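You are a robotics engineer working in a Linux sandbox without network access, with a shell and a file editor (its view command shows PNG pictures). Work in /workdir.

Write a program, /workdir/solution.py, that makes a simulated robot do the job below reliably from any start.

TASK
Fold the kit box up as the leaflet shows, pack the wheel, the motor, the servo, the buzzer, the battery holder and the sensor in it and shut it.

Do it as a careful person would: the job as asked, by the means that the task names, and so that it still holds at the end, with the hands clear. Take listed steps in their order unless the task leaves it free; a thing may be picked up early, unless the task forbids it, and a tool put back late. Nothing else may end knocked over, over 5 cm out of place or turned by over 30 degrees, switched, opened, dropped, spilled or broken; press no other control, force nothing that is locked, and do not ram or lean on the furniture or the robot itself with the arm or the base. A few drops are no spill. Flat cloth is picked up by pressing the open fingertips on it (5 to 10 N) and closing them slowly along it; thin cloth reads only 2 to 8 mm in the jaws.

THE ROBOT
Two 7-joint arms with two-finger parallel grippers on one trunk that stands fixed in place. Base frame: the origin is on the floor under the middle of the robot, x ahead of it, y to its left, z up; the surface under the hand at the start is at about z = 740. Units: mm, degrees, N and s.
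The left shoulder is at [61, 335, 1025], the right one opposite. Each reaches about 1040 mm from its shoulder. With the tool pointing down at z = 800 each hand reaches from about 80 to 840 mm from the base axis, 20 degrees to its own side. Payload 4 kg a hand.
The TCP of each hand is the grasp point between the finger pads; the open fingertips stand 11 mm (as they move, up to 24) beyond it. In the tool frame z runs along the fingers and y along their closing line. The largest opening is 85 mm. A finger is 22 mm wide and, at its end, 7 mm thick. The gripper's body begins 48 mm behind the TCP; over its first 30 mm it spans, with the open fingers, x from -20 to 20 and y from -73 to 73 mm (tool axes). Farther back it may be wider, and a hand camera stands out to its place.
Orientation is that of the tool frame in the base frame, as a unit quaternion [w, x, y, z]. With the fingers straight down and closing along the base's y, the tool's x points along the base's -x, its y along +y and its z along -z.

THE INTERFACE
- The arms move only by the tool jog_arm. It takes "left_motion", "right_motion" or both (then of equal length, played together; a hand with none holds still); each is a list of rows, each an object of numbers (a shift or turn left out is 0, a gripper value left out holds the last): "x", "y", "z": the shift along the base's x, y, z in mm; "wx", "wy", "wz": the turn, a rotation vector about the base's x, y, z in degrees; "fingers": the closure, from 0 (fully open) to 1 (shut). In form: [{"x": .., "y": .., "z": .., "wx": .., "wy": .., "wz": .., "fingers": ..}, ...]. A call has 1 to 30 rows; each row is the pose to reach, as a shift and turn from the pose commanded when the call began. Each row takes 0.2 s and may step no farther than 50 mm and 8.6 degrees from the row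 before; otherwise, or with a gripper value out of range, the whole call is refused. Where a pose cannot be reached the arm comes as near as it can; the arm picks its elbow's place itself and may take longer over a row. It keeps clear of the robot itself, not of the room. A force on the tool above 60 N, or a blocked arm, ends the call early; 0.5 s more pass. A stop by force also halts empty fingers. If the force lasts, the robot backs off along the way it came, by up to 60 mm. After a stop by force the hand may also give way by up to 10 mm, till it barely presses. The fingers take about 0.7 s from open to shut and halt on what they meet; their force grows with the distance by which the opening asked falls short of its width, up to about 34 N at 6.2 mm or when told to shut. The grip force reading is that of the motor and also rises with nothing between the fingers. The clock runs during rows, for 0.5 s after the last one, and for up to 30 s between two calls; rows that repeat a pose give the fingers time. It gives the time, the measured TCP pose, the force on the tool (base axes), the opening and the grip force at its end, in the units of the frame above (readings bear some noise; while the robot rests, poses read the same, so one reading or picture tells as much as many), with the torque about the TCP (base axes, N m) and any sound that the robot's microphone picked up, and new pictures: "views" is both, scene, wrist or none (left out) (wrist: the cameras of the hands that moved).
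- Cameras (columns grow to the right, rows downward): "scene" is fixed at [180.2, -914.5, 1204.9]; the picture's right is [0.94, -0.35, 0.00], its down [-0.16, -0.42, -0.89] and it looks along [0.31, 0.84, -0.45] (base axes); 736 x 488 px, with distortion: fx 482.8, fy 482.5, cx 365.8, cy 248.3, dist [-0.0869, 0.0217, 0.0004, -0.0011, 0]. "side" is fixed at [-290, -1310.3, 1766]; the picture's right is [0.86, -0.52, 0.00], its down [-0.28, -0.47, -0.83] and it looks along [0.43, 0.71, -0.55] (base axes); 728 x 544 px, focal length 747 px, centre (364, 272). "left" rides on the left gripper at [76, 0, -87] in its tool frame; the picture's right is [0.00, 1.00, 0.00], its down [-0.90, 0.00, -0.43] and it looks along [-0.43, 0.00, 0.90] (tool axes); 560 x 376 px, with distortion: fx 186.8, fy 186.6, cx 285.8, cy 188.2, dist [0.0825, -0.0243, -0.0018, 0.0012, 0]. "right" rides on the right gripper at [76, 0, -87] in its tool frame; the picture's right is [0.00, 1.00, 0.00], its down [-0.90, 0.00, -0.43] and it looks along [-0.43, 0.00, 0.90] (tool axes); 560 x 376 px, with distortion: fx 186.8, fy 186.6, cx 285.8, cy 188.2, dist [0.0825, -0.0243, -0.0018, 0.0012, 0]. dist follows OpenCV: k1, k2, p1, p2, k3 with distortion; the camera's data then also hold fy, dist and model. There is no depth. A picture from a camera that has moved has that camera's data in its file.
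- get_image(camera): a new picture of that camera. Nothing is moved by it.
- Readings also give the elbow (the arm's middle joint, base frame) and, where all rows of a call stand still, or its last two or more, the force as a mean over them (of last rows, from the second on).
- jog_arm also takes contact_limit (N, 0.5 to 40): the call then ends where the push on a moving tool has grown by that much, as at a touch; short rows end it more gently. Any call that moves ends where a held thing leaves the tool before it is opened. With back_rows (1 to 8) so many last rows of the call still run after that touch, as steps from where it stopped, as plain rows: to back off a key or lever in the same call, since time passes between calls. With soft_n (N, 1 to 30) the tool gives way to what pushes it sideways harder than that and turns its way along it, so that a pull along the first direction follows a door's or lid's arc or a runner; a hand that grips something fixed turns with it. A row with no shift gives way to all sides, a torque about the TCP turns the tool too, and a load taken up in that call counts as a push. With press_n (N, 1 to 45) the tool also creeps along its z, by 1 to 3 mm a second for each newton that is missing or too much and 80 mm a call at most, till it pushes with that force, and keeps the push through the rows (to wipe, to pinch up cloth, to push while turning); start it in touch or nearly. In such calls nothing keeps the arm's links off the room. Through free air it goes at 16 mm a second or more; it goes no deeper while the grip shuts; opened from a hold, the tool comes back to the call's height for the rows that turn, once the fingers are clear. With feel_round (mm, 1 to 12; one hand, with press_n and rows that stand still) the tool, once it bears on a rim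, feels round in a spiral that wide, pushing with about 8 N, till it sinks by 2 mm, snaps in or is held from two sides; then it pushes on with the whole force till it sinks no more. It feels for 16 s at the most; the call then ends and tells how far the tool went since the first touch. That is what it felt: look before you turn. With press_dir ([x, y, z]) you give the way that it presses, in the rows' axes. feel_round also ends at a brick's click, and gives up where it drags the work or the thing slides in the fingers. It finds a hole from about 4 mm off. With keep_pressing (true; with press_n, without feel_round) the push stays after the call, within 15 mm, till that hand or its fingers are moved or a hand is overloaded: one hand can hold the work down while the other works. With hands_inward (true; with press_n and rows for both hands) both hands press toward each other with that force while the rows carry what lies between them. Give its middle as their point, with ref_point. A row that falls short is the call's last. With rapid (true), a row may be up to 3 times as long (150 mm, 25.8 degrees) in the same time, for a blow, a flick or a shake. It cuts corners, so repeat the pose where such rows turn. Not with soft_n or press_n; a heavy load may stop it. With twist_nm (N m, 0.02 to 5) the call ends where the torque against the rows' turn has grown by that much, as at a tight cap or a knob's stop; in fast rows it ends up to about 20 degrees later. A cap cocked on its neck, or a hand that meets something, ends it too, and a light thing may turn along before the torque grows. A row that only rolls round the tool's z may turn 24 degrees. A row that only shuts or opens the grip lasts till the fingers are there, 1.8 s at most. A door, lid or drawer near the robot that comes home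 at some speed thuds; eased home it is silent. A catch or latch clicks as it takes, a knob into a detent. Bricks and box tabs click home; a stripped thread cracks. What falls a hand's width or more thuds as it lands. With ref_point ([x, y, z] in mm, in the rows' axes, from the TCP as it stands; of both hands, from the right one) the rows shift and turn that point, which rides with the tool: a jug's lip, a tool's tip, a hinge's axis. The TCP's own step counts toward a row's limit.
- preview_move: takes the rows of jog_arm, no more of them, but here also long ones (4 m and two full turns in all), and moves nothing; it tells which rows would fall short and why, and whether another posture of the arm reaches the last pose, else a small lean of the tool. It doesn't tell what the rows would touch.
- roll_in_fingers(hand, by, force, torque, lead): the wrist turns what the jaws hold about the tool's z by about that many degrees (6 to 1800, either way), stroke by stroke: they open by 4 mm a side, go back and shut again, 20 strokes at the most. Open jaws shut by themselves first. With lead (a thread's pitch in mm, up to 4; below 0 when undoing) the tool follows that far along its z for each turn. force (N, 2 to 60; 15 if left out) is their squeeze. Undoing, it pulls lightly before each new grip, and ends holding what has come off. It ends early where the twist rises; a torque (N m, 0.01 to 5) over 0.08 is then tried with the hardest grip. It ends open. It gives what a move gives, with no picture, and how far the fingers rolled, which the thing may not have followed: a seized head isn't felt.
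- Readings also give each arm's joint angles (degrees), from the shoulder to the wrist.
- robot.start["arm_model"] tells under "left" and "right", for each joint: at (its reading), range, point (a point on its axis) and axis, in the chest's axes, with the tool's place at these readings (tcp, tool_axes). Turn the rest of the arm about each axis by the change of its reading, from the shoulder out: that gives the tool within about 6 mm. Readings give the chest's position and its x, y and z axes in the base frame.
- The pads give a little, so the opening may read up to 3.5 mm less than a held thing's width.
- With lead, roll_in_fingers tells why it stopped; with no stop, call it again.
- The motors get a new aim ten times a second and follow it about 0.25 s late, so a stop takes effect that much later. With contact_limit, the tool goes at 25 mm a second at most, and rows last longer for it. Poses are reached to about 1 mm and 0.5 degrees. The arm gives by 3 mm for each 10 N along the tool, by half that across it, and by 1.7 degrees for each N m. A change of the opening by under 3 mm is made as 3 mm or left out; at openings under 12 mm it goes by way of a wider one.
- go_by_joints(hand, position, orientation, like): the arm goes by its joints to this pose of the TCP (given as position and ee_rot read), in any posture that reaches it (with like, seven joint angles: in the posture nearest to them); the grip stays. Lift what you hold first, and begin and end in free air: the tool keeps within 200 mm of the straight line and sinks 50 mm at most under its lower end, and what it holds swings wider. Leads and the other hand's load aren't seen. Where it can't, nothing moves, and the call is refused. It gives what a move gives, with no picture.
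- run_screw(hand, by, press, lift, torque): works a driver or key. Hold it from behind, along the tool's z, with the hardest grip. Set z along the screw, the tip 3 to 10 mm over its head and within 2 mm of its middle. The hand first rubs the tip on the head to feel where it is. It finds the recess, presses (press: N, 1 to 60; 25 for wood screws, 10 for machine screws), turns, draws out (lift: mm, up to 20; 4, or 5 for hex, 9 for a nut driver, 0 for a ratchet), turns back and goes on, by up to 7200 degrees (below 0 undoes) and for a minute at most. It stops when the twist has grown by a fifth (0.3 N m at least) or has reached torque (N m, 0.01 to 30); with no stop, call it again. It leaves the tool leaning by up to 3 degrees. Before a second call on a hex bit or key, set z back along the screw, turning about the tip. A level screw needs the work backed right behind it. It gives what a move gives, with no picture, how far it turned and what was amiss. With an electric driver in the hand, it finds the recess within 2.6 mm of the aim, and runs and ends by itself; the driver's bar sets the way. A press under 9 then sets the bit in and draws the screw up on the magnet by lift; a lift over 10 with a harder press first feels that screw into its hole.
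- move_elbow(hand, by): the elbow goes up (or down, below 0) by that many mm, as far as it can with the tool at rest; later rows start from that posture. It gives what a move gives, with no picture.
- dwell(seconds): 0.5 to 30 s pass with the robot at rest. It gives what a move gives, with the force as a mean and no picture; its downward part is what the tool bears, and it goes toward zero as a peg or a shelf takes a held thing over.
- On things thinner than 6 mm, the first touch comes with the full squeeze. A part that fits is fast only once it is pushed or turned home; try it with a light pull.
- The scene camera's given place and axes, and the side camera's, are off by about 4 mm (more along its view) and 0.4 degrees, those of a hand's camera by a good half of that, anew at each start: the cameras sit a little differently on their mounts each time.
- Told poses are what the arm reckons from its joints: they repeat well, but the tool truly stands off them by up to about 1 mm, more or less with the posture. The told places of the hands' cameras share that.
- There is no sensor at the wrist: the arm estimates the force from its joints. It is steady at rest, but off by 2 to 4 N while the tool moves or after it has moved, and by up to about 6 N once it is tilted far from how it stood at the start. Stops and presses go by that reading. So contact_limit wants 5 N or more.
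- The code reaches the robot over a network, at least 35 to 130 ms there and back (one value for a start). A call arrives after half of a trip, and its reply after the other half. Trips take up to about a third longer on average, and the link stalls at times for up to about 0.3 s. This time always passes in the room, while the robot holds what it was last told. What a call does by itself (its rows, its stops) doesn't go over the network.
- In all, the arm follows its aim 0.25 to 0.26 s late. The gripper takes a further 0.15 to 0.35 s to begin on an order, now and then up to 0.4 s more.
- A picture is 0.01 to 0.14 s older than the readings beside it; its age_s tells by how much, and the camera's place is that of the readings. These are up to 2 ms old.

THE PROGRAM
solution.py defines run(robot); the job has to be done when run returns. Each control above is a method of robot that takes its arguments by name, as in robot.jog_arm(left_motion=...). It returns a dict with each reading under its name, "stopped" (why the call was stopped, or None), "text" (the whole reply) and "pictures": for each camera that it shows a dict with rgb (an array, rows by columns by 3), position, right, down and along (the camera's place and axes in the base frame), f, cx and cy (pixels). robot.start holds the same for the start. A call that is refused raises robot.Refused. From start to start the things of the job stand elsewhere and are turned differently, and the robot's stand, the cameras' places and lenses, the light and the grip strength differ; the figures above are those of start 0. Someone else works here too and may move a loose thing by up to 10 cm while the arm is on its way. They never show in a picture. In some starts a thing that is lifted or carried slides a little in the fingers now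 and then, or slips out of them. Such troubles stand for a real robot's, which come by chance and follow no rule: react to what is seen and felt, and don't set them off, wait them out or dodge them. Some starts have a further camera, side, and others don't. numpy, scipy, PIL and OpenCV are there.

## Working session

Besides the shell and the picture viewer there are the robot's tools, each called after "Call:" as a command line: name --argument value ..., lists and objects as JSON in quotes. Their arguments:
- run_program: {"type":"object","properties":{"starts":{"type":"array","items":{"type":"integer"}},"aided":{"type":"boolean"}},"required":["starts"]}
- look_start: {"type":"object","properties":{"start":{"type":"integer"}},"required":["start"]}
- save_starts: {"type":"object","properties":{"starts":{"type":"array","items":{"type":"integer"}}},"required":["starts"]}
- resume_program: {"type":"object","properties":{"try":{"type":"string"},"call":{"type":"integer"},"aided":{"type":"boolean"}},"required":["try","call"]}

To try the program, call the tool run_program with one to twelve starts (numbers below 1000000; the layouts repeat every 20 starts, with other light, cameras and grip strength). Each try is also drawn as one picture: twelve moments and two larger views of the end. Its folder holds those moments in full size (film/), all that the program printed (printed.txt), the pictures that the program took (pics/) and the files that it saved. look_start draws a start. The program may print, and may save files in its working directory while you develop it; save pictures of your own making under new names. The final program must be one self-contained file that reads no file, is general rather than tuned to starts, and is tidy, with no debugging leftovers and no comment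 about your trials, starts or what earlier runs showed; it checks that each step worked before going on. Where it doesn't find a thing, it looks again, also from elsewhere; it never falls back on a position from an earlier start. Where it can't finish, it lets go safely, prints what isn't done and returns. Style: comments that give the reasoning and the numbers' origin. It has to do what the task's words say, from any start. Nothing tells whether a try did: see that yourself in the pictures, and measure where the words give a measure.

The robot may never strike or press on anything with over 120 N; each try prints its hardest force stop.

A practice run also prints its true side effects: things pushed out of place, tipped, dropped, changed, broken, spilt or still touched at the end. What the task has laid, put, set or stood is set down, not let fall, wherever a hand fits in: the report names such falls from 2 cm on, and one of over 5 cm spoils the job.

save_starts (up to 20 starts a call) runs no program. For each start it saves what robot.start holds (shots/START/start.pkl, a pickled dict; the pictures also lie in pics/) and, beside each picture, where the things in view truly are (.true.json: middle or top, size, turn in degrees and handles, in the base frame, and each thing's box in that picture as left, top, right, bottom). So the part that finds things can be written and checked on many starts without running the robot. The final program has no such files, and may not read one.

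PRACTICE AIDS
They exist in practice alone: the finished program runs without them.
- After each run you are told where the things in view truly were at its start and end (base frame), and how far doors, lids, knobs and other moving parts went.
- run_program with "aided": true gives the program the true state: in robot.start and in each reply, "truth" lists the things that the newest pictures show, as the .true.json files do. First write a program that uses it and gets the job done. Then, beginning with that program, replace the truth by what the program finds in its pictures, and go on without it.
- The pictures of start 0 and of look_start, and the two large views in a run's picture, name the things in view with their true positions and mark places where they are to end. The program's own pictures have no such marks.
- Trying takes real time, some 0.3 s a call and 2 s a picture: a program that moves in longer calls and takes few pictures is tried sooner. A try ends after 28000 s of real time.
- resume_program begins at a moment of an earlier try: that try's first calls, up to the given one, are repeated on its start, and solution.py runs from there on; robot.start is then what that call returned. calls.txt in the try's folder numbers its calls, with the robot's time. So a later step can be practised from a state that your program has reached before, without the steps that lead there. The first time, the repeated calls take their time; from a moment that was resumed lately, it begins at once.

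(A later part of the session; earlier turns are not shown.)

```bash
cd /workdir && ls . dev && cat dev/lib0.py
```

```text
.:
__pycache__
dev
lg
mk
pics
runs
shots
solution.py
start0
v

dev:
e1.py
e10.py
e11.py
e12.py
e13.py
e14.py
e15.py
e16.py
e17.py
e18.py
e2.py
e3.py
e4.py
e5.py
e6.py
e7.py
e8.py
e9.py
lib0.py
lib1.py
lib2.py
lib3.py
vis.py
import numpy as np, cv2, json, pickle, sys
from scipy.spatial.transform import Rotation as Rot

def quat2R(q): return Rot.from_quat([q[1],q[2],q[3],q[0]]).as_matrix()
def R2quat(R):
    q=Rot.from_matrix(R).as_quat(); return [float(q[3]),float(q[0]),float(q[1]),float(q[2])]
def rx(a): return Rot.from_euler('x',a,degrees=True).as_matrix()
def ry(a): return Rot.from_euler('y',a,degrees=True).as_matrix()
def rz(a): return Rot.from_euler('z',a,degrees=True).as_matrix()
DOWN=np.diag([-1.,1,-1])
V=lambda *a: np.array(a,float)
def cam(az): return rz(az-180)@DOWN
def skew(a): return np.array([[0,-a[2],a[1]],[a[2],0,-a[0]],[-a[1],a[0],0]])

class Arm:
    def __init__(s,start,h):
        m=start['arm_model'][h]; C=np.array(start['chest axes']).T; o=np.array(start['chest position'])
        s.q0=np.array(m['at']); s.rng=np.array(m['range'])
        s.pt=np.array(m['point'])@C.T+o; s.ax=np.array(m['axis'])@C.T; s.ax/=np.linalg.norm(s.ax,axis=1)[:,None]
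        s.K=[skew(a) for a in s.ax]; s.K2=[k@k for k in s.K]
        s.tcp=C@np.array(m['tcp'])+o; s.R0=Rot.from_matrix(C@np.array(m['tool_axes']).T).as_matrix(); s.h=h
    def fk(s,q):
        R=np.eye(3); t=np.zeros(3); P=[]; A=[]
        d=np.radians(q-s.q0)
        for i in range(7):
            P.append(R@s.pt[i]+t); A.append(R@s.ax[i])
            Ri=np.eye(3)+np.sin(d[i])*s.K[i]+(1-np.cos(d[i]))*s.K2[i]
            t=R@(s.pt[i]-Ri@s.pt[i])+t; R=R@Ri
        return R@s.tcp+t,R@s.R0,np.array(P),np.array(A)
    def ik(s,p,R,q,pull=0.3):
        q=np.array(q,float)
        for it in range(80):
            p1,R1,P,A=s.fk(q)
            e=np.r_[(p-p1)/300,Rot.from_matrix(R@R1.T).as_rotvec()]
            J=np.vstack([np.cross(A,p1-P).T/300,A.T])
            Ji=J.T@np.linalg.inv(J@J.T+1e-4*np.eye(6))
            g=np.zeros(7); g[2]=-np.radians(q[2])*pull*(it<60)
            dq=Ji@e+(np.eye(7)-Ji@J)@g
            q+=np.degrees(dq*min(1,.3/(abs(dq).max()+1e-9)))
            q[[0,2,4,6]]=(q[[0,2,4,6]]+180)%360-180
            if abs(dq).max()<1e-4: break
        return q,np.linalg.norm(e)

START0={'arm_model': {'left': {'at': [14.7, 20.8, 32.73, 92.73, -11.8, 69.94, -159.67], 'range': [[-175.0, 175.0], [-126.0, 126.0], [-175.0, 175.0], [2.0, 145.0], [-175.0, 175.0], [-117.0, 117.0], [-175.0, 175.0]], 'point': [[60.0, 330.0, -128.4], [61.4, 335.2, 0.0], [135.3, 322.4, 196.7], [209.3, 297.4, 392.1], [394.6, 359.7, 319.4], [487.9, 394.2, 283.0], [487.9, 394.0, 115.6]], 'axis': [[0.0, 0.0, -1.0], [0.2537, 0.9673, 0.0], [0.3435, -0.0901, 0.9348], [-0.2754, 0.942, 0.192], [0.8805, 0.3273, -0.343], [-0.3485, 0.9373, -0.0001], [0.0, 0.0, -1.0]], 'slides': [False, False, False, False, False, False, False], 'tcp': [488.0, 394.0, -26.5], 'tool_axes': [[-1.0, -0.0011, 0.0], [-0.0011, 1.0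, 0.0], [0.0, 0.0, -1.0]]}, 'right': {'at': [36.2, 17.58, -8.58, 89.14, 2.84, 73.31, 134.85], 'range': [[-175.0, 175.0], [-126.0, 126.0], [-175.0, 175.0], [2.0, 145.0], [-175.0, 175.0], [-117.0, 117.0], [-175.0, 175.0]], 'point': [[60.0, -330.0, -128.4], [63.2, -334.3, 0.0], [118.2, -302.0, 200.6], [165.0, -259.9, 401.4], [301.5, -113.6, 342.4], [373.0, -41.5, 312.3], [373.5, -41.3, 144.8]], 'axis': [[0.0, 0.0, 1.0], [-0.5906, 0.807, 0.0], [-0.2438, -0.1784, -0.9533], [-0.6988, 0.7139, 0.0451], [-0.6761, -0.6797, 0.2844], [-0.7095, 0.7047, -0.0025], [-0.0039, -0.0004, 1.0]], 'slides': [False, False, False, False, False, False, False], 'tcp': [374.1, -41.3, 2.8], 'tool_axes': [[-1.0, -0.0008, -0.0039], [-0.0008, 1.0, 0.0004], [0.0039, 0.0004, -1.0]]}}, 'chest axes': [[1.0, 0.0, 0.0], [0.0, 1.0, 0.0], [0.0, 0.0, 1.0]], 'chest position': [0.1, 0.1, 1024.6]}
LOG=None
def log(*a):
    global LOG
    if LOG is None: LOG=open('log.txt','w',buffering=1)
    print(*a,file=LOG)

class Bot:
    def __init__(s,robot):
        s.r=robot; s.last=robot.start
        s.cmd={h:s.pose(h) for h in('left','right')}
        s.arm={h:Arm(START0 if 'arm_model' not in robot.start else robot.start,h) for h in('left','right')}
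    def pose(s,h): return np.array(s.last[h+'_position'],float),quat2R(s.last[h+'_ee_rot'])
    def jump(s,h,p,R):
        q,e=s.arm[h].ik(p,R,[30,40,0,90,0,50,0])
        try:
            s.last=s.r.go_by_joints(hand=h,position=[float(x) for x in p],orientation=R2quat(R),like=[float(x) for x in q])
            s.cmd[h]=(p,R); log('jump',h,q.round(),s.last[h+'_joint angles'],s.last['stopped'])
        except s.r.Refused as x: log('jump refused',h,q.round(),x); raise
    def go(s,left=None,right=None,step=40,astep=7,**kw):
        """left/right: list of waypoints (p,R[,fingers])"""
        W={h:w for h,w in(('left',left),('right',right)) if w}
        n=len(next(iter(W.values())))
        cur={h:s.cmd[h] for h in W}; rows={h:[] for h in W}
        for i in range(n):
            k=1
            for h in W:
                p,R=W[h][i][:2]
                k=max(k,int(np.ceil(np.linalg.norm(p-cur[h][0])/step)),int(np.ceil(np.degrees(Rot.from_matrix(R@cur[h][1].T).magnitude())/astep)))
            for h in W:
                p,R=W[h][i][:2]; f=W[h][i][2] if len(W[h][i])>2 else None
                rv=Rot.from_matrix(R@cur[h][1].T).as_rotvec()
                for j in range(1,k+1):
                    rows[h].append((cur[h][0]+(p-cur[h][0])*j/k,Rot.from_rotvec(rv*j/k).as_matrix()@cur[h][1],f))
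                cur[h]=(np.array(p,float),R)
        N=len(rows[next(iter(W))])
        a=-30
        while a+30<N:
            a+=30; arg={}
            for h in W:
                p0,R0=s.cmd[h]; L=[]
                for p,R,f in rows[h][a:a+30]:
                    d=p-p0; w=np.degrees(Rot.from_matrix(R@R0.T).as_rotvec())
                    r=dict(x=float(d[0]),y=float(d[1]),z=float(d[2]),wx=float(w[0]),wy=float(w[1]),wz=float(w[2]))
                    if f is not None: r['fingers']=float(f)
                    L.append(r)
                arg[h+'_motion']=L
            k2=dict(kw)
            if a+30<N: k2.pop('views',None)
            q0={h:s.last[h+'_joint angles'] for h in W}
            s.last=s.r.jog_arm(**arg,**k2)
            if 'press_n' not in kw and not s.last['stopped']:
                with open('calls.pkl','ab') as fh:
                    for h in W: pickle.dump((h,q0[h],s.cmd[h],rows[h][a:a+30],s.last[h+'_joint angles'],s.last[h+'_elbow']),fh)
            for h in W: s.cmd[h]=rows[h][a:a+30][-1][:2]
            known=('left_','right_','chest','truth','text','pictures','stopped','left joints allow','right joints allow')
            for k,v in s.last.items():
                if k!='t' and not k.startswith(known): log('  NOTE',k,':',v)
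            short=[h for h in W if any(k.startswith(h+' hand out') for k in s.last)]
            for h in short: s.cmd[h]=s.pose(h)
            if s.last['stopped']:
                log('  STOP',s.last['stopped'][:90])
                for h in W: s.cmd[h]=s.pose(h)
                if 'held thing left' in s.last['stopped'] and not getattr(s,'carry',0):
                    a+=int(s.last['stopped'].split('row ')[1].split()[0].strip(':'))-1-30; continue
                break
        return s.last

SH={'left side':'LS','right side':'RS','left front ear':'LF','right front ear':'RF','left back ear':'LB','right back ear':'RB','front wall':'FW','wall top':'WT','inner wall':'IW','back wall':'BW','lid':'LID','left lid wing':'LW','right lid wing':'RW','lid flap':'FL'}
def things(r):
    t=r.get('truth') or []
    if isinstance(t,dict): t=t.get('things',t)
    return {x['name']:x for x in t}
def ang(r):
    T=things(r); s=' '.join(f"{SH[k]}={T['kit box '+k]['now']:.0f}" for k in SH if 'kit box '+k in T and abs(T['kit box '+k]['now'])>=.5)
    if 'kit box' in T: s+=f" box{T['kit box']['centre']} {T['kit box']['yaw']}"+(f" tilt{T['kit box']['tilt']}" if T['kit box']['tilt'] else '')
    return s
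def tip(p,R,d=24.2): return p-R@V(0,0,d)
def st(b,tag='',hands=('left','right')):
    r=b.last; o=f"{tag} t={r['t']}"
    for h in hands:
        p,R=b.pose(h); o+=f" {h[0].upper()} e{np.round(p-b.cmd[h][0],1).tolist()} F{r[h+'_ft_force']}"+(f" g{r[h+'_finger_gap']}" if r[h+'_finger_gap'] else '')
    log(o.replace(', ',','),ang(r).replace('.0','').replace(', ',','))
def frame(r):
    T=things(r); c=V(*T['kit box']['centre']); c[2]=740; B=rz(T['kit box']['yaw']-180)
    return c,B
```

```bash
cd /workdir && cat dev/lib1.py dev/lib2.py
```

```text
from scipy.spatial import cKDTree
Z=V(0,0,1)
def unit(v): return v/np.linalg.norm(v)
def sind(a): return np.sin(np.radians(a))
def cosd(a): return np.cos(np.radians(a))
def _box(x0,x1,y0,y1,z0,z1,d=8):
    g=[np.linspace(a,b,max(2,int(np.ceil(abs(b-a)/d))+1)) for a,b in((x0,x1),(y0,y1),(z0,z1))]
    P=np.stack(np.meshgrid(*g,indexing='ij'),-1); m=np.ones(P.shape[:3],bool); m[1:-1,1:-1,1:-1]=False
    return P[m]
def _cyl(r,z0,z1,d=10):
    a=np.linspace(0,2*np.pi,int(2*np.pi*r/d),endpoint=False)
    return np.array([[r*np.cos(t),r*np.sin(t),z] for z in np.arange(z0,z1+1,d) for t in a])
def hand_pts(f):
    g=42.5*(1-f); tz=11.1+13.1*np.sqrt(f); w=63+12*(1-f)
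    P=[_box(-19.5,19.5,-w,w,-78,-62),_cyl(38,-140,-65),_cyl(46,-330,-140),_box(-56,-32,-20,20,-121,-83),_box(37,98,-25,25,-115,-82),_box(37,85,-45,45,-170,-140)]
    for s in(-1,1):
        P.append(_box(-11,11,s*g,s*(g+7),tz-6,tz,5)); P.append(_box(-11,11,s*g,s*(g+13),tz-36,tz-6,5))
        for t in np.linspace(0,1,8):
            z=(tz-42)*(1-t)-62*t; P.append(_box(-13.5-4*t,13.5+4*t,s*g*(1-t),s*((g+28)*(1-t)+w*t),z,z+.1))
    return np.vstack(P)
_HP={}
def HP(f):
    k=round(f*4)/4
    if k not in _HP: P=hand_pts(k); _HP[k]=(P,cKDTree(P))
    return _HP[k]
def hand_gap(a,b):
    P=(HP(a[2])[0]@a[1].T+a[0]-b[0])@b[1]
    return min(99,HP(b[2])[1].query(P,distance_upper_bound=100)[0].min())
class Abort(Exception): pass
_go=Bot.go
def go(s,left=None,right=None,allow=False,**kw):
    if not hasattr(s,'f'): s.f={h:float(np.clip(1-s.last[h+'_finger_gap']/85,0,1)) for h in('left','right')}
    cur={h:(*s.cmd[h],s.f[h]) for h in s.cmd}; W={h:w for h,w in(('left',left),('right',right)) if w}; m=99
    for i in range(len(next(iter(W.values())))):
        nx=dict(cur)
        for h in W: w=W[h][i]; nx[h]=(w[0],w[1],w[2] if len(w)>2 else cur[h][2])
        k=int(max(np.linalg.norm(nx[h][0]-cur[h][0])/25+np.degrees(Rot.from_matrix(nx[h][1]@cur[h][1].T).magnitude())/10 for h in W))+1
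        for j in range(1,k+1):
            I=[(cur[h][0]+(nx[h][0]-cur[h][0])*j/k,Rot.from_rotvec(Rot.from_matrix(nx[h][1]@cur[h][1].T).as_rotvec()*j/k).as_matrix()@cur[h][1],min(nx[h][2],cur[h][2])) for h in cur]
            m=min(m,hand_gap(*I))
        cur=nx
    if m<25: log('  hands gap',round(m))
    if m<8: raise Abort('hands too close')
    s.f={h:cur[h][2] for h in cur}
    r=_go(s,left=left,right=right,**kw)
    if r['stopped'] and not allow and 'contact_limit' not in kw: raise Abort('stopped')
    return r
Bot.go=go
def tipz(f): return 24.2 if f==1 else 11.1
def hold(b,h,P,R,force,f=1,jump=False,want=V(0,0,0),high=80):
    d=tipz(f)
    if jump: b.jump(h,tip(P+Z*150,R,d),R)
    b.go(**{h:[(tip(P+Z*high,R,d),R,f),(tip(P+Z*8,R,d),R,f)]})
    b.go(**{h:[(b.cmd[h][0],R)]*6},press_n=force,keep_pressing=True,press_dir=[0,0,-1])
    bias(b,h,force,want); bias(b,h,force,want)
def bias(b,h,force,want):
    F=V(*b.last[h+'_ft_force'])-want; F[2]=0
    b.go(**{h:[(b.cmd[h][0]+F*.45,b.cmd[h][1])]*3},press_n=force,keep_pressing=True,press_dir=[0,0,-1]); st(b,'hold',(h,))
def rake(A,Bp,n,cam_out,beta=0):
    x0=n if cam_out else -n
    y=unit(A-Bp); y=y*np.sign(y@np.cross(-Z,x0))
    z=-(cosd(beta)*Z+sind(beta)*n); z=unit(z-y*(y@z)); x=np.cross(y,z)
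    R=np.c_[x,y,z]
    return (A+Bp)/2-R@V(-11 if cam_out else 11,0,11.1),R,0
def main(f):
    def run(robot):
        b=Bot(robot)
        try: f(b)
        except Abort as e: log('ABORT',e)
    return run
def tipz(f):
    s0=sind(-5.8); return 24.2-57.15*(np.sqrt(1-s0*s0)-np.sqrt(1-(s0+42.5*(1-f)/57.15)**2))
def rake(A,Bp,n,cam_out,beta=0,f=0):
    x0=n if cam_out else -n
    y=unit(A-Bp); y=y*np.sign(y@np.cross(-Z,x0))
    z=-(cosd(beta)*Z+sind(beta)*n); z=unit(z-y*(y@z)); x=np.cross(y,z)
    R=np.c_[x,y,z]
    return (A+Bp)/2-R@V(-11 if cam_out else 11,0,tipz(f)),R,f
class Flap:
    """o: point on the table under the hinge, n: outward, t: along (A side)"""
    def __init__(s,b,h,o,n,t,cam_out,f=0):
        s.b,s.h,s.o,s.n,s.t,s.co,s.f=b,h,o,n,t,cam_out,f
    def g(s,ua,za,ub=None,zb=None,beta=0):
        if ub is None: ub,zb=ua,za
        w=42.5*(1-s.f)+3.5
        return rake(s.o+s.n*ua+Z*za+s.t*w,s.o+s.n*ub+Z*zb-s.t*w,s.n,s.co,beta,s.f)
    def go(s,w,tag=None,**kw):
        s.b.go(**{s.h:w},**kw)
        if tag is not None: st(s.b,tag,(s.h,))
    def ratchet(s,E,pre,up=9,high=90):
        g=s.g
        s.go([g(E+5,high,E+10,high),g(E+5,8,E+10,8)])
        s.go([g(E+4,-.5,E+9,-.5),g(E-pre,-.5,E-pre+5,-.5)],'pre',step=5)
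        s.go([g(E-pre,up,E-pre+5,-.5)],'liftA',step=3)
        s.go([g(E-pre,up,E-pre,-.5),g(E-pre+5,up,E-pre,-.5),g(E-pre+5,-.5,E-pre,-.5),g(E-pre,-.5)],'both',step=2.5)
    def up(s,L):
        s.ratchet(L,7); w=[]
        for a in [15,25,35,50,70,90]:
            x=L*cosd(a)+1.5*sind(a); z=1.5+L*sind(a)-1.5*cosd(a)
            m=np.interp(a,[10,35,50,90],[7,8,11,14]); p=np.interp(a,[10,25,50,90],[7,6,3,2])
            w.append(s.g(x-p,z-m))
        s.go(w,'up',step=6); s.go([s.g(L+3,22)])
    def crease(s,L,a,shift,dwell=5):
        s.f=1; s.o=s.o+s.t*shift; r=L-10
        arc=lambda a: s.g(r*cosd(a)+1.5*sind(a),1.5+r*sind(a)-1.5*cosd(a))
        s.go([s.g(L+3,22),s.g(L-15,24)]+[arc(x) for x in list(np.arange(90,a,12))+[a]],step=12)
        s.go([s.b.cmd[s.h]]*int(dwell*5),'crease')
        s.go([arc(x) for x in np.arange(a-15,70,-15)]+[s.g(L-10,35),s.g(L,100)],'rel',step=25)
def ear(b,h,s,e,az,peak,dwell=4,high=100):
    c,B=frame(b.last); R=B@cam(az); Rl=cam(az)
    def P(ph,z=28,gap=0):
        d=V(-s*sind(ph),e*cosd(ph),0); m=V(s*cosd(ph),e*sind(ph),0)
        q=V(s*100,e*88.5,z)+42*d+m*(1.5+gap+11*abs(m@Rl[:,0])+13*abs(m@Rl[:,1]))
        return tip(c+B@q,R),R,1
    b.go(**{h:[P(0,high,12),P(0,28,12)]})
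    b.go(**{h:[P(a) for a in list(np.arange(0,peak,15))+[peak]]},step=15)
    b.go(**{h:[b.cmd[h]]*int(dwell*5)}); st(b,'ear',(h,))
    b.go(**{h:[P(a) for a in np.arange(peak-20,60,-20)]+[P(65),P(65,high)]},step=25); st(b,' rel',())
def chain(t1,ps,r,a=40,pO=0,pI=0):
    d=lambda t: V(cosd(t),sind(t)); m=lambda t: V(sind(t),-cosd(t))
    H=V(91.5,1.5); K2=H+53.5*d(t1)+6.5*d(t1+ps/2)
    return H+a*d(t1)+(1.5-pO)*m(t1), K2+r*d(t1+ps)+(1.5-pI)*m(t1+ps)
def front_up(b,h='left'):
    c,B=frame(b.last); F=Flap(b,h,c,B[:,1],B[:,0],False)
    F.ratchet(203,5,12)
    for t in (6,12,20,30,42):
        ps=np.interp(t,[0,12,42],[0,17,43]); e=chain(t,ps,51)[1]
        F.go([F.g(e[0]-3,e[1]-11,beta=t/2)],('f',t),step=8)
    F.go([F.g(110,62,beta=25),F.g(97,42,beta=25),F.g(92,40,beta=25)],'fw',step=8)
    F.go([b.cmd[h]]*20,'fw')
    F.go([F.g(150,40,beta=25),F.g(190,70,beta=25)],'rel',step=20)
def jaws(b,c,B,O,I):
    y=unit(I-O); z=V(-y[1],y[0]); g=np.linalg.norm(I-O); f=1-g/85
    y3=B@V(0,*y); z3=B@V(0,*z); R=np.c_[np.cross(y3,z3),y3,z3]
    return c+B@V(0,*((O+I)/2-z*tipz(f))),R,f
def front_roll(b,h='left'):
    c,B=frame(b.last); R_=(h,)
    J=lambda O,I: jaws(b,c,B,V(*O),V(*I))
    dv=50*V(-cosd(45),sind(45))
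    b.go(left=[(b.cmd[h][0]+Z*60,b.cmd[h][1])]); b.jump(h,*J(V(215,120),V(215,120)+dv)[:2])
    b.go(left=[J(V(215,100),V(215,100)+dv),J(V(212,38),V(212,38)+dv)]); log(b.last['left_elbow'])
    for y in (170,140,115,91): b.go(left=[J(V(y,41),V(y,41)+dv)],step=10); st(b,('in',y),R_)
    for ps in (70,85,100,115):
        b.go(left=[J(*chain(90,ps,41,40 if ps<110 else 36,2,2))],astep=4); st(b,('ps',ps),R_)
    for g,z in((40,32),(30,27),(20,24),(12,22)):
        b.go(left=[J((92,z),(92-g,z))]*2,step=4); st(b,('g',g),R_)
    p,R,f=J((93,22),(83,22))
    b.go(left=[(p,R,1)]*10); st(b,'pinch',R_)
    b.go(left=[(p,R,.6)]*5); st(b,'open',R_)
    b.go(left=[(p+Z*100,R,.6)]); st(b,'up',R_)
def lift(b,h,d=110): b.go(**{h:[(b.cmd[h][0]+Z*d,b.cmd[h][1])]})
def unhold(b,h,d=60):
    p,R=b.cmd[h]; e=b.pose(h)[0]-p; e[2]=0
    b.go(**{h:[(p+Z*15+e*.5,R),(p+Z*30+e,R),(p+Z*d+e,R)]}); b.cmd[h]=b.pose(h)
def ear(b,h,s,e,peak,dwell=4,high=100):
    c,B=frame(b.last); R=B@cam(90)
    def P(ph,z=24,off=0,gap=55):
        d=V(-sind(ph),cosd(ph)); m=V(cosd(ph),sind(ph))
        q=V(np.interp(ph,[100,140],[100,96]),88.5)+42*d+m*(1.5+off+6.5*abs(m[0])+11*abs(m[1]))
        xi=q[0]+6.5
        if gap is None: gap=97.5-xi
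        f=1-gap/85
        return tip(c+B@V(s*(xi+gap/2),e*q[1],z),R,tipz(f)),R,f
    b.go(**{h:[P(-30,high,8),P(-30,24,8)]})
    b.go(**{h:[P(a) for a in np.arange(-15,126,15)]+[P(130,gap=45)]},step=15)
    b.go(**{h:[P(a,gap=None) for a in(135,140,(140+peak)/2,peak)]},step=6)
    b.go(**{h:[b.cmd[h]]*int(dwell*5)}); st(b,'ear',(h,))
    b.go(**{h:[P(140,gap=40),P(135,gap=50),P(120),P(100),P(80),P(80,high)]},step=12); st(b,' rel',())
```

```bash
cd /workdir && cat dev/lib3.py; echo ------; cat dev/e12.py; echo ------; cat dev/e16.py; echo -----; cat dev/e17.py; echo -----; cat dev/e18.py
```

```text
def allang(b,tag,cams=('scene','right','left')):
    T={}
    for k in cams: T.update(things(b.r.get_image(camera=k)))
    log(tag,ang({'truth':list(T.values())}).replace('.0','').replace(', ',','))
def inner_pt(th,ps,r,tau,push=0,wt=None):
    d=lambda t: V(cosd(t),sind(t)); m=lambda t: V(sind(t),-cosd(t))
    K2=V(91.5,1.5)+53.5*d(th)+6.5*d(th+(ps/2 if wt is None else wt)); a=th+ps
    y=V(-cosd(tau),sind(tau)); z=V(-y[1],y[0])
    off=max(-(q@m(a)) for q in(0*y,7*y,13*y-6*z))
    return K2+r*d(a)+(1.5+off-push)*m(a)
def side(b,s,a=163):
    c,B=frame(b.last); F=Flap(b,'right',c+B@V(s*96,-20,0),B@V(s,0,0),B[:,1],s<0)
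    F.up(52.5); F.crease(52.5,a,-15)
def front_roll(b,h='left'):
    c,B=frame(b.last); R_=(h,)
    J=lambda O,I: jaws(b,c,B,V(*O),V(*I))
    dv=50*V(-cosd(45),sind(45)); JI=lambda I: J(V(*I)-dv,I)
    b.go(left=[(b.cmd[h][0]+Z*60,b.cmd[h][1])]); b.jump(h,*JI((190,150))[:2])
    b.go(left=[JI((190,130)),JI((190,70))])
    for th,ps in((52,2),(66,4),(80,8),(90,20),(90,40),(90,60),(90,80)):
        I=inner_pt(th,ps,35,45,1,max(ps/2,ps-13))
        b.go(left=[JI(I)],step=8); st(b,('in',th,ps,I.round().tolist()),R_)
    for ps in (95,110,125,140):
        O=V(92,36 if ps<110 else 30); I=inner_pt(90,ps,36,0,2,min(90,ps-13))
        b.go(left=[J(O,I)],astep=4); st(b,('ps',ps),R_)
    for g,z in((30,25),(20,24),(12,22)):
        b.go(left=[J((93,z),(93-g,z))]*2,step=4); st(b,('g',g),R_)
    p,R,f=J((93,22),(83,22))
    b.go(left=[(p,R,1)]*10); st(b,'pinch',R_); allang(b,'pinched')
    b.go(left=[(p,R,.6)]*5); st(b,'open',R_)
    b.go(left=[(p+Z*100,R,.6)]); st(b,'up',R_); allang(b,'end')
def earz(b):
    T=things(b.last); return [T[k]['centre'][2]-740 for k in('kit box left front ear','kit box right front ear') if k in T]
def front_crease(b,h='left'):
    c,B=frame(b.last); R_=(h,)
    def G(th,ps,f,r=46.7,comp=0):
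        d=lambda t: V(cosd(t),sind(t)); a=th+ps
        p=V(91.5,1.5)+(53.5-comp)*d(th)+6.5*d(th+max(ps/2,ps-10))+r*d(a)
        return c+B@V(0,*p),B@rx(a-90)@cam(0),f
    b.go(left=[(b.cmd[h][0]+Z*60,b.cmd[h][1])]); b.jump(h,*G(50,0,0,110)[:2])
    b.go(left=[G(50,0,.4,110),G(50,0,.4)]); b.go(left=[G(50,0,1)]); st(b,'grip',R_)
    for th,ps,cp in((50,15,4),(50,30,5),(45,50,4),(30,75,3),(18,100,2),(8,118,2)):
        b.go(left=[G(th,ps,1,comp=cp)],astep=4,step=10); st(b,(th,ps),R_)
    b.go(left=[b.cmd[h]]*20); st(b,'dwell',R_)
    b.go(left=[G(20,65,1)],astep=4,step=10); st(b,'back',R_)
    b.go(left=[G(20,65,.4)]); b.go(left=[G(20,65,.4,100)]); st(b,'free',R_)
def front_roll(b,h='left'):
    c,B=frame(b.last); R_=(h,)
    J=lambda O,I: jaws(b,c,B,V(*O),V(*I))
    dv=50*V(-cosd(45),sind(45)); JI=lambda I: J(V(*I)-dv,I)
    b.go(left=[JI((190,130)),JI((185,60))])
    for th,ps in((30,64),(45,68),(60,74),(72,82),(80,90)):
        I=inner_pt(th,ps,35,45,1,ps-6)
        b.go(left=[JI(I)],step=8); st(b,('in',th,ps,I.round().tolist()),R_)
    for ps in (100,112,125,140):
        O=V(93.5,36 if ps<110 else 30); I=inner_pt(90,ps,36,0,2,90)
        b.go(left=[J(O,I)],astep=4); st(b,('ps',ps,earz(b)),R_)
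    for g,z in((30,25),(20,24),(12,22)):
        b.go(left=[J((93,z),(93-g,z))]*2,step=4); st(b,('g',g,earz(b)),R_)
    p,R,f=J((93,22),(83,22))
    b.go(left=[(p,R,1)]*10); st(b,'pinch',R_)
    b.go(left=[(p,R,.6)]*5); st(b,'open',R_)
    b.go(left=[(p+Z*100,R,.6)]); st(b,'up',R_)
def front_crease(b,h='left',deep=3.5):
    c,B=frame(b.last); R_=(h,)
    def G(th,ps,f,out=0):
        d=lambda t: V(cosd(t),sind(t)); a=th+ps
        p=V(91.5,1.5)+53.5*d(th)+(6.5-deep+24.2+out)*d(a)
        return c+B@V(0,*p),B@rx(a-90)@cam(0),f
    b.go(left=[(b.cmd[h][0]+Z*60,b.cmd[h][1])]); b.jump(h,*G(50,0,0,90)[:2])
    b.go(left=[G(50,0,.5,90),G(50,0,.5)]); b.go(left=[G(50,0,1)]); st(b,'grip',R_)
    for th,ps in((48,15),(45,30),(40,50),(30,75),(20,95),(15,108)):
        b.go(left=[G(th,ps,1)],astep=4,step=10); st(b,(th,ps),R_)
    b.go(left=[b.cmd[h]]*20); st(b,'dwell',R_)
    b.go(left=[G(25,60,1)],astep=4,step=10); st(b,'back',R_)
    b.go(left=[G(25,60,.6)]); b.go(left=[G(25,60,.6,80)]); st(b,'free',R_)
def back_up(b,h='right'):
    c,B=frame(b.last); F=Flap(b,h,c,-B[:,1],B[:,0],False)
    F.ratchet(360,5,12)
    def G(t,be,m,p):
        e=V(92+267.5*cosd(t),1.5+267.5*sind(t)); q=e+m*V(-sind(be),-cosd(be))+p*V(-cosd(be),sind(be))
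        return F.g(q[0],q[1],beta=be)
    for t,be,m,p in((3,5,10,4),(6,15,11,3),(10,25,13,2),(20,25,15,1),(35,25,18,0),(50,20,20,0),(65,15,22,0),(80,10,22,0),(90,0,22,0),(100,0,22,0)):
        F.go([G(t,be,m,p)],('b',t),step=12)
    F.go([b.cmd[h]]*20,'bw')
    F.go([G(t,10,22,0) for t in(80,60,45,35)]+[G(35,10,22,-30)],'rel',step=30)
def flap_fold(b,h='right'):
    c,B=frame(b.last); R_=(h,)
    def G(la,a,f,out=0):
        d=lambda t: V(0,-cosd(t),sind(t))
        return c+B@(V(0,-92,1.5)+226*d(la)+(40+out)*d(la+a)),B@rx(90-la-a)@cam(180),f
    p,R=b.cmd[h]; b.go(right=[(p+B@V(0,-30,80),R)]); b.jump(h,*G(40,0,0,70)[:2])
    b.go(right=[G(40,0,.1,70),G(40,0,.1)]); b.go(right=[G(40,0,1)]); st(b,'grip',R_)
    for la,a in((36,25),(26,60),(12,100),(0,135)):
        b.go(right=[G(la,a,1)],astep=4,step=15); st(b,(la,a),R_)
    b.go(right=[b.cmd[h]]*20); st(b,'dwell',R_)
    b.go(right=[G(0,80,1)],astep=5,step=10); st(b,'back',R_)
def wing(b,s,a=162):
    c,B=frame(b.last); F=Flap(b,'right',c+B@V(s*92,-246,0),B@V(s,0,0),B[:,1],s<0,.35)
    F.up(43.5); F.crease(43.5,a,0)
------
@main
def run(b):
    c,B=frame(b.last); W=lambda x,y,z: c+B@V(x,y,z)
    b.jump('right',tip(W(-160,-20,200),B@DOWN),B@DOWN)
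    hold(b,'left',W(0,50,3),B@rx(-30)@cam(0),35,jump=True,want=B@V(4,0,0))
    side(b,-1,155)
    b.go(right=[(tip(W(x,-140,120),B@DOWN),B@DOWN) for x in(-150,160)])
    bias(b,'left',35,B@V(-4,0,0));bias(b,'left',35,B@V(-4,0,0))
    side(b,1)
    ear(b,'right',1,-1,148); ear(b,'right',-1,-1,148)
    R=B@rx(30)@cam(180)
    b.go(right=[(tip(W(-60,-200,130),B@cam(90)),B@cam(90))]); b.jump('right',tip(W(0,-170,150),R),R)
    unhold(b,'left',100)
    b.go(left=[(tip(W(0,150,110),B@cam(0)),B@cam(0))])
    hold(b,'right',W(0,-45,3),R,30)
    ear(b,'left',1,1,148); ear(b,'left',-1,1,148)
    b.jump('left',tip(W(0,210,130),B@cam(-90)),B@cam(-90))
    allang(b,'ears'); front_up(b); front_roll(b)
------
@main
def run(b):
    c,B=frame(b.last); h='left'; R_=(h,)
    def snd(): 
        t=b.last['text']; log('   keys',[k for k in b.last if not k.startswith(('left_','right_'))], [l for l in t.split('\n') if 'sound' in l or 'click' in l])
    for g,z in((40,10),(40,5),(24,5),(18,5),(12,5),(9,5)):
        p,R,f=jaws(b,c,B,V(93,z),V(93-g,z))
        b.go(left=[(p,R,f if g>12 else 1)]*4); st(b,(g,z,b.last['left_finger_force']),R_); snd()
    b.go(left=[(p,R,.6)]*5); st(b,'open',R_)
    b.go(left=[(p+Z*70,R,.6)]); st(b,'up',R_)
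    T=lambda z:(tip(c+B@V(0,86,z),R),R,1)
    b.go(left=[T(75)]*4)
    for z in (56,53,50,47,44,70):
        b.go(left=[T(z)]*6); st(b,z,R_); snd()
    b.last=b.r.dwell(seconds=5); st(b,'end',R_)
-----
@main
def run(b):
    c,B=frame(b.last); W=lambda x,y,z: c+B@V(x,y,z)
    p,R=b.pose('right'); b.cmd['right']=(p-Z*10,R)
    unhold(b,'right',110)
    b.go(right=[(tip(W(0,-200,130),R),R)])
    R=B@cam(90); b.jump('right',tip(W(0,-360,110),R),R)
    hold(b,'left',W(0,20,3),B@rx(-20)@cam(0),35,high=110)
    back_up(b)
    allang(b,'end',('scene','left'))
-----
@main
def run(b):
    c,B=frame(b.last); W=lambda x,y,z: c+B@V(x,y,z)
    flap_fold(b)
    p,R=b.pose('left'); b.cmd['left']=(p-Z*10,R)
    unhold(b,'left',110); st(b,'unheld')
    R=B@rx(-35)@cam(0)
    b.go(left=[(tip(W(0,-100,120),R),R)])
    hold(b,'left',W(0,-195,3),R,35,want=B@V(4,0,0),high=100)
    p,R=b.cmd['right']; b.go(right=[(p,R,.6)]); b.go(right=[(p+Z*80,R,.6)]); st(b,'free')
    b.go(right=[(tip(W(-150,-300,120),B@DOWN),B@DOWN)])
    wing(b,-1)
    b.go(right=[(tip(W(x,-330,120),B@DOWN),B@DOWN) for x in(-150,160)])
    bias(b,'left',35,B@V(-4,0,0));bias(b,'left',35,B@V(-4,0,0))
    wing(b,1)
    allang(b,'end',('scene','right'))
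```

Call:
resume_program --try "runs/033_start4" --call 140 --aided true

```text
start 4: the program ran to its end; ended at 363 s after 16 calls; force stops 0; side effects: kit box lid is still touched; kit box flap is still touched; picture: runs/034_start4/film.png
truly, at the start (base frame, mm): kit box middle [517.0, -138.0, 741.0], turned 178.0 degrees; wheel middle [622.0, 239.0, 758.0], turned -112.0 degrees; kit box inside top [517.0, -140.0, 743.0], turned 178.0 degrees; motor middle [536.0, 271.0, 760.0], turned -20.0 degrees; servo middle [507.0, 198.0, 759.0], turned -25.0 degrees; buzzer middle [591.0, 161.0, 758.0], turned -27.0 degrees; battery holder middle [446.0, 307.0, 758.0], turned -24.0 degrees; sensor middle [417.0, 232.0, 758.0], turned -19.0 degrees; goods board middle [513.0, 237.0, 744.0], turned -112.0 degrees; kit box right side middle [394.0, -134.0, 741.0], turned to 0.0 degrees (shut 90.0, open 0.0); kit box right front ear middle [398.0, -17.0, 741.0], turned to -0.0 degrees (shut 90.0, open 0.0); kit box front wall middle [521.0, -20.0, 741.0], turned to -0.0 degrees (shut 90.0, open 0.0); kit box wall top middle [522.0, 10.0, 741.0], turned to -0.0 degrees (shut 90.0, open 0.0); kit box inner wall middle [523.0, 40.0, 741.0], turned to -0.0 degrees (shut 90.0, open 0.0); kit box right back ear middle [391.0, -252.0, 741.0], turned to 0.0 degrees (shut 90.0, open 0.0); kit box back wall middle [514.0, -256.0, 741.0], turned to -0.0 degrees (shut 90.0, open 0.0)
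truly, at the end (base frame, mm): kit box middle [522.0, -136.0, 742.0], turned 180.0 degrees; wheel middle [622.0, 239.0, 758.0], turned -112.0 degrees; kit box inside top [521.0, -138.0, 743.0], turned 180.0 degrees; motor middle [536.0, 271.0, 760.0], turned -20.0 degrees; servo middle [507.0, 198.0, 759.0], turned -25.0 degrees; buzzer middle [591.0, 161.0, 758.0], turned -27.0 degrees; battery holder middle [446.0, 307.0, 758.0], turned -24.0 degrees; sensor middle [417.0, 232.0, 758.0], turned -19.0 degrees; kit box lid flap middle [520.0, -458.0, 763.0], turned to 80.3 degrees (shut 90.0, open 0.0); kit box lid middle [521.0, -368.0, 741.0], turned to 0.0 degrees (shut 90.0, open 0.0); kit box back wall middle [521.0, -255.0, 741.0], turned to -0.0 degrees (shut 90.0, open 0.0); kit box left back ear middle [589.0, -227.0, 768.0], turned to 86.3 degrees (shut 90.0, open 0.0); kit box right back ear middle [454.0, -227.0, 768.0], turned to 85.9 degrees (shut 90.0, open 0.0); kit box left lid wing middle [633.0, -372.0, 742.0], turned to 0.3 degrees (shut 90.0, open 0.0); kit box right lid wing middle [408.0, -371.0, 742.0], turned to 0.3 degrees (shut 90.0, open 0.0); kit box left side middle [618.0, -137.0, 768.0], turned to 89.8 degrees (shut 90.0, open 0.0)
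truly, parts that move: kit box right side turns from 90 (shut) to 0 (open) degrees: 0 at the start, 0 to 89.8 on the way, 89.8 at the end; kit box right front ear turns from 90 (shut) to 0 (open) degrees: -0 at the start, -0 to 89.6 on the way, 89.6 at the end; kit box front wall turns from 90 (shut) to 0 (open) degrees: -0 at the start, -0 to 89.5 on the way, 89.5 at the end; kit box wall top turns from 90 (shut) to 0 (open) degrees: -0 at the start, -0 to 94.9 on the way, 94.9 at the end; kit box inner wall turns from 90 (shut) to 0 (open) degrees: -0 at the start, -0 to 90 on the way, 84.3 at the end; kit box right back ear turns from 90 (shut) to 0 (open) degrees: 0 at the start, 0 to 85.9 on the way, 85.9 at the end; kit box back wall turns from 90 (shut) to 0 (open) degrees: -0 at the start, -0.3 to 0.3 on the way, -0 at the end; kit box left back ear turns from 90 (shut) to 0 (open) degrees: 86.1 at the start, 86.1 to 86.3 on the way, 86.3 at the end
```

```bash
cd /workdir && ./lg 200; tail -5 runs/034_start4/printed.txt
```

```text
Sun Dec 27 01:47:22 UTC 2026
runs/034_start4
jump right [ -40.   50.   -0.   66.  -36.   99. -134.] [-39.1, 50.2, 2.3, 65.9, -37.6, 100.2, -133.1] None
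grip t=338.2 R e[0.3,0.1,0.0] F[1.1,0.7,-1.0] g3.2 LS=90 RS=90 LF=90 RF=90 FW=90 WT=95 IW=84 FL=-1 box[522,-133,741] 180
(36,25) t=340.0 R e[0.1,0.3,0.5] F[2.1,2.0,-0.2] g3.2 LS=90 RS=90 LF=90 RF=90 FW=90 WT=95 IW=84 FL=22 box[522,-133,741] 180
(26,60) t=342.2 R e[0.1,0.3,0.6] F[0.0,1.8,0.5] g3.2 LS=90 RS=90 LF=90 RF=90 FW=90 WT=95 IW=84 FL=58 box[522,-133,741] 180
(12,100) t=344.2 R e[0.2,0.6,0.2] F[-2.8,2.2,-0.2] g2.9 LS=90 LF=90 RF=90 FW=90 WT=95 IW=84 LID=4 FL=98 box[522,-133,741] 180
  NOTE right hand out of reach, approached as far as the arm can : row 5 (row 5: the arm would meet the other arm; short by 4.0 mm and 1.0 degrees)
  NOTE the right forearm leant on something, up to 10 N : 
(0,135) t=345.8 R e[0.0,0.0,0.0] F[-2.7,5.6,-0.5] g3.2 LS=90 LF=90 RF=90 FW=90 WT=95 IW=84 LID=3 FL=126 box[522,-133,741] 180
  NOTE the right forearm leant on something, up to 11 N : 
dwell t=350.4 R e[0.2,-0.1,0.2] F[-0.6,4.5,-0.5] g3.2 LS=90 LF=90 RF=90 FW=89 WT=95 IW=84 LID=3 FL=126 box[522,-133,741] 180
  NOTE the right forearm leant on something, up to 10 N : 
back t=353.0 R e[0.6,0.1,1.2] F[0.0,3.5,3.3] g3.2 LS=90 LF=90 RF=90 FW=90 WT=95 IW=84 FL=80 box[522,-133,741] 180
unheld t=354.4 L e[0.0,0.0,0.0] F[0.5,0.0,-0.1] R e[0.4,-0.7,1.3] F[-3.3,3.1,4.8] g2.9 LS=90 LF=90 RF=90 FW=90 WT=95 IW=84 FL=80 box[519,-134,742] -180
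hold t=361.2 L e[6.0,-7.2,-6.9] F[-0.9,4.2,32.7] LS=90 LB=86 RB=86 FL=80 box[521,-137,742] 180
  NOTE stops so far : 1
  STOP stopped in row 3 (left hand): the arm was blocked; the commanded pose is now the measured 
ABORT stopped
```

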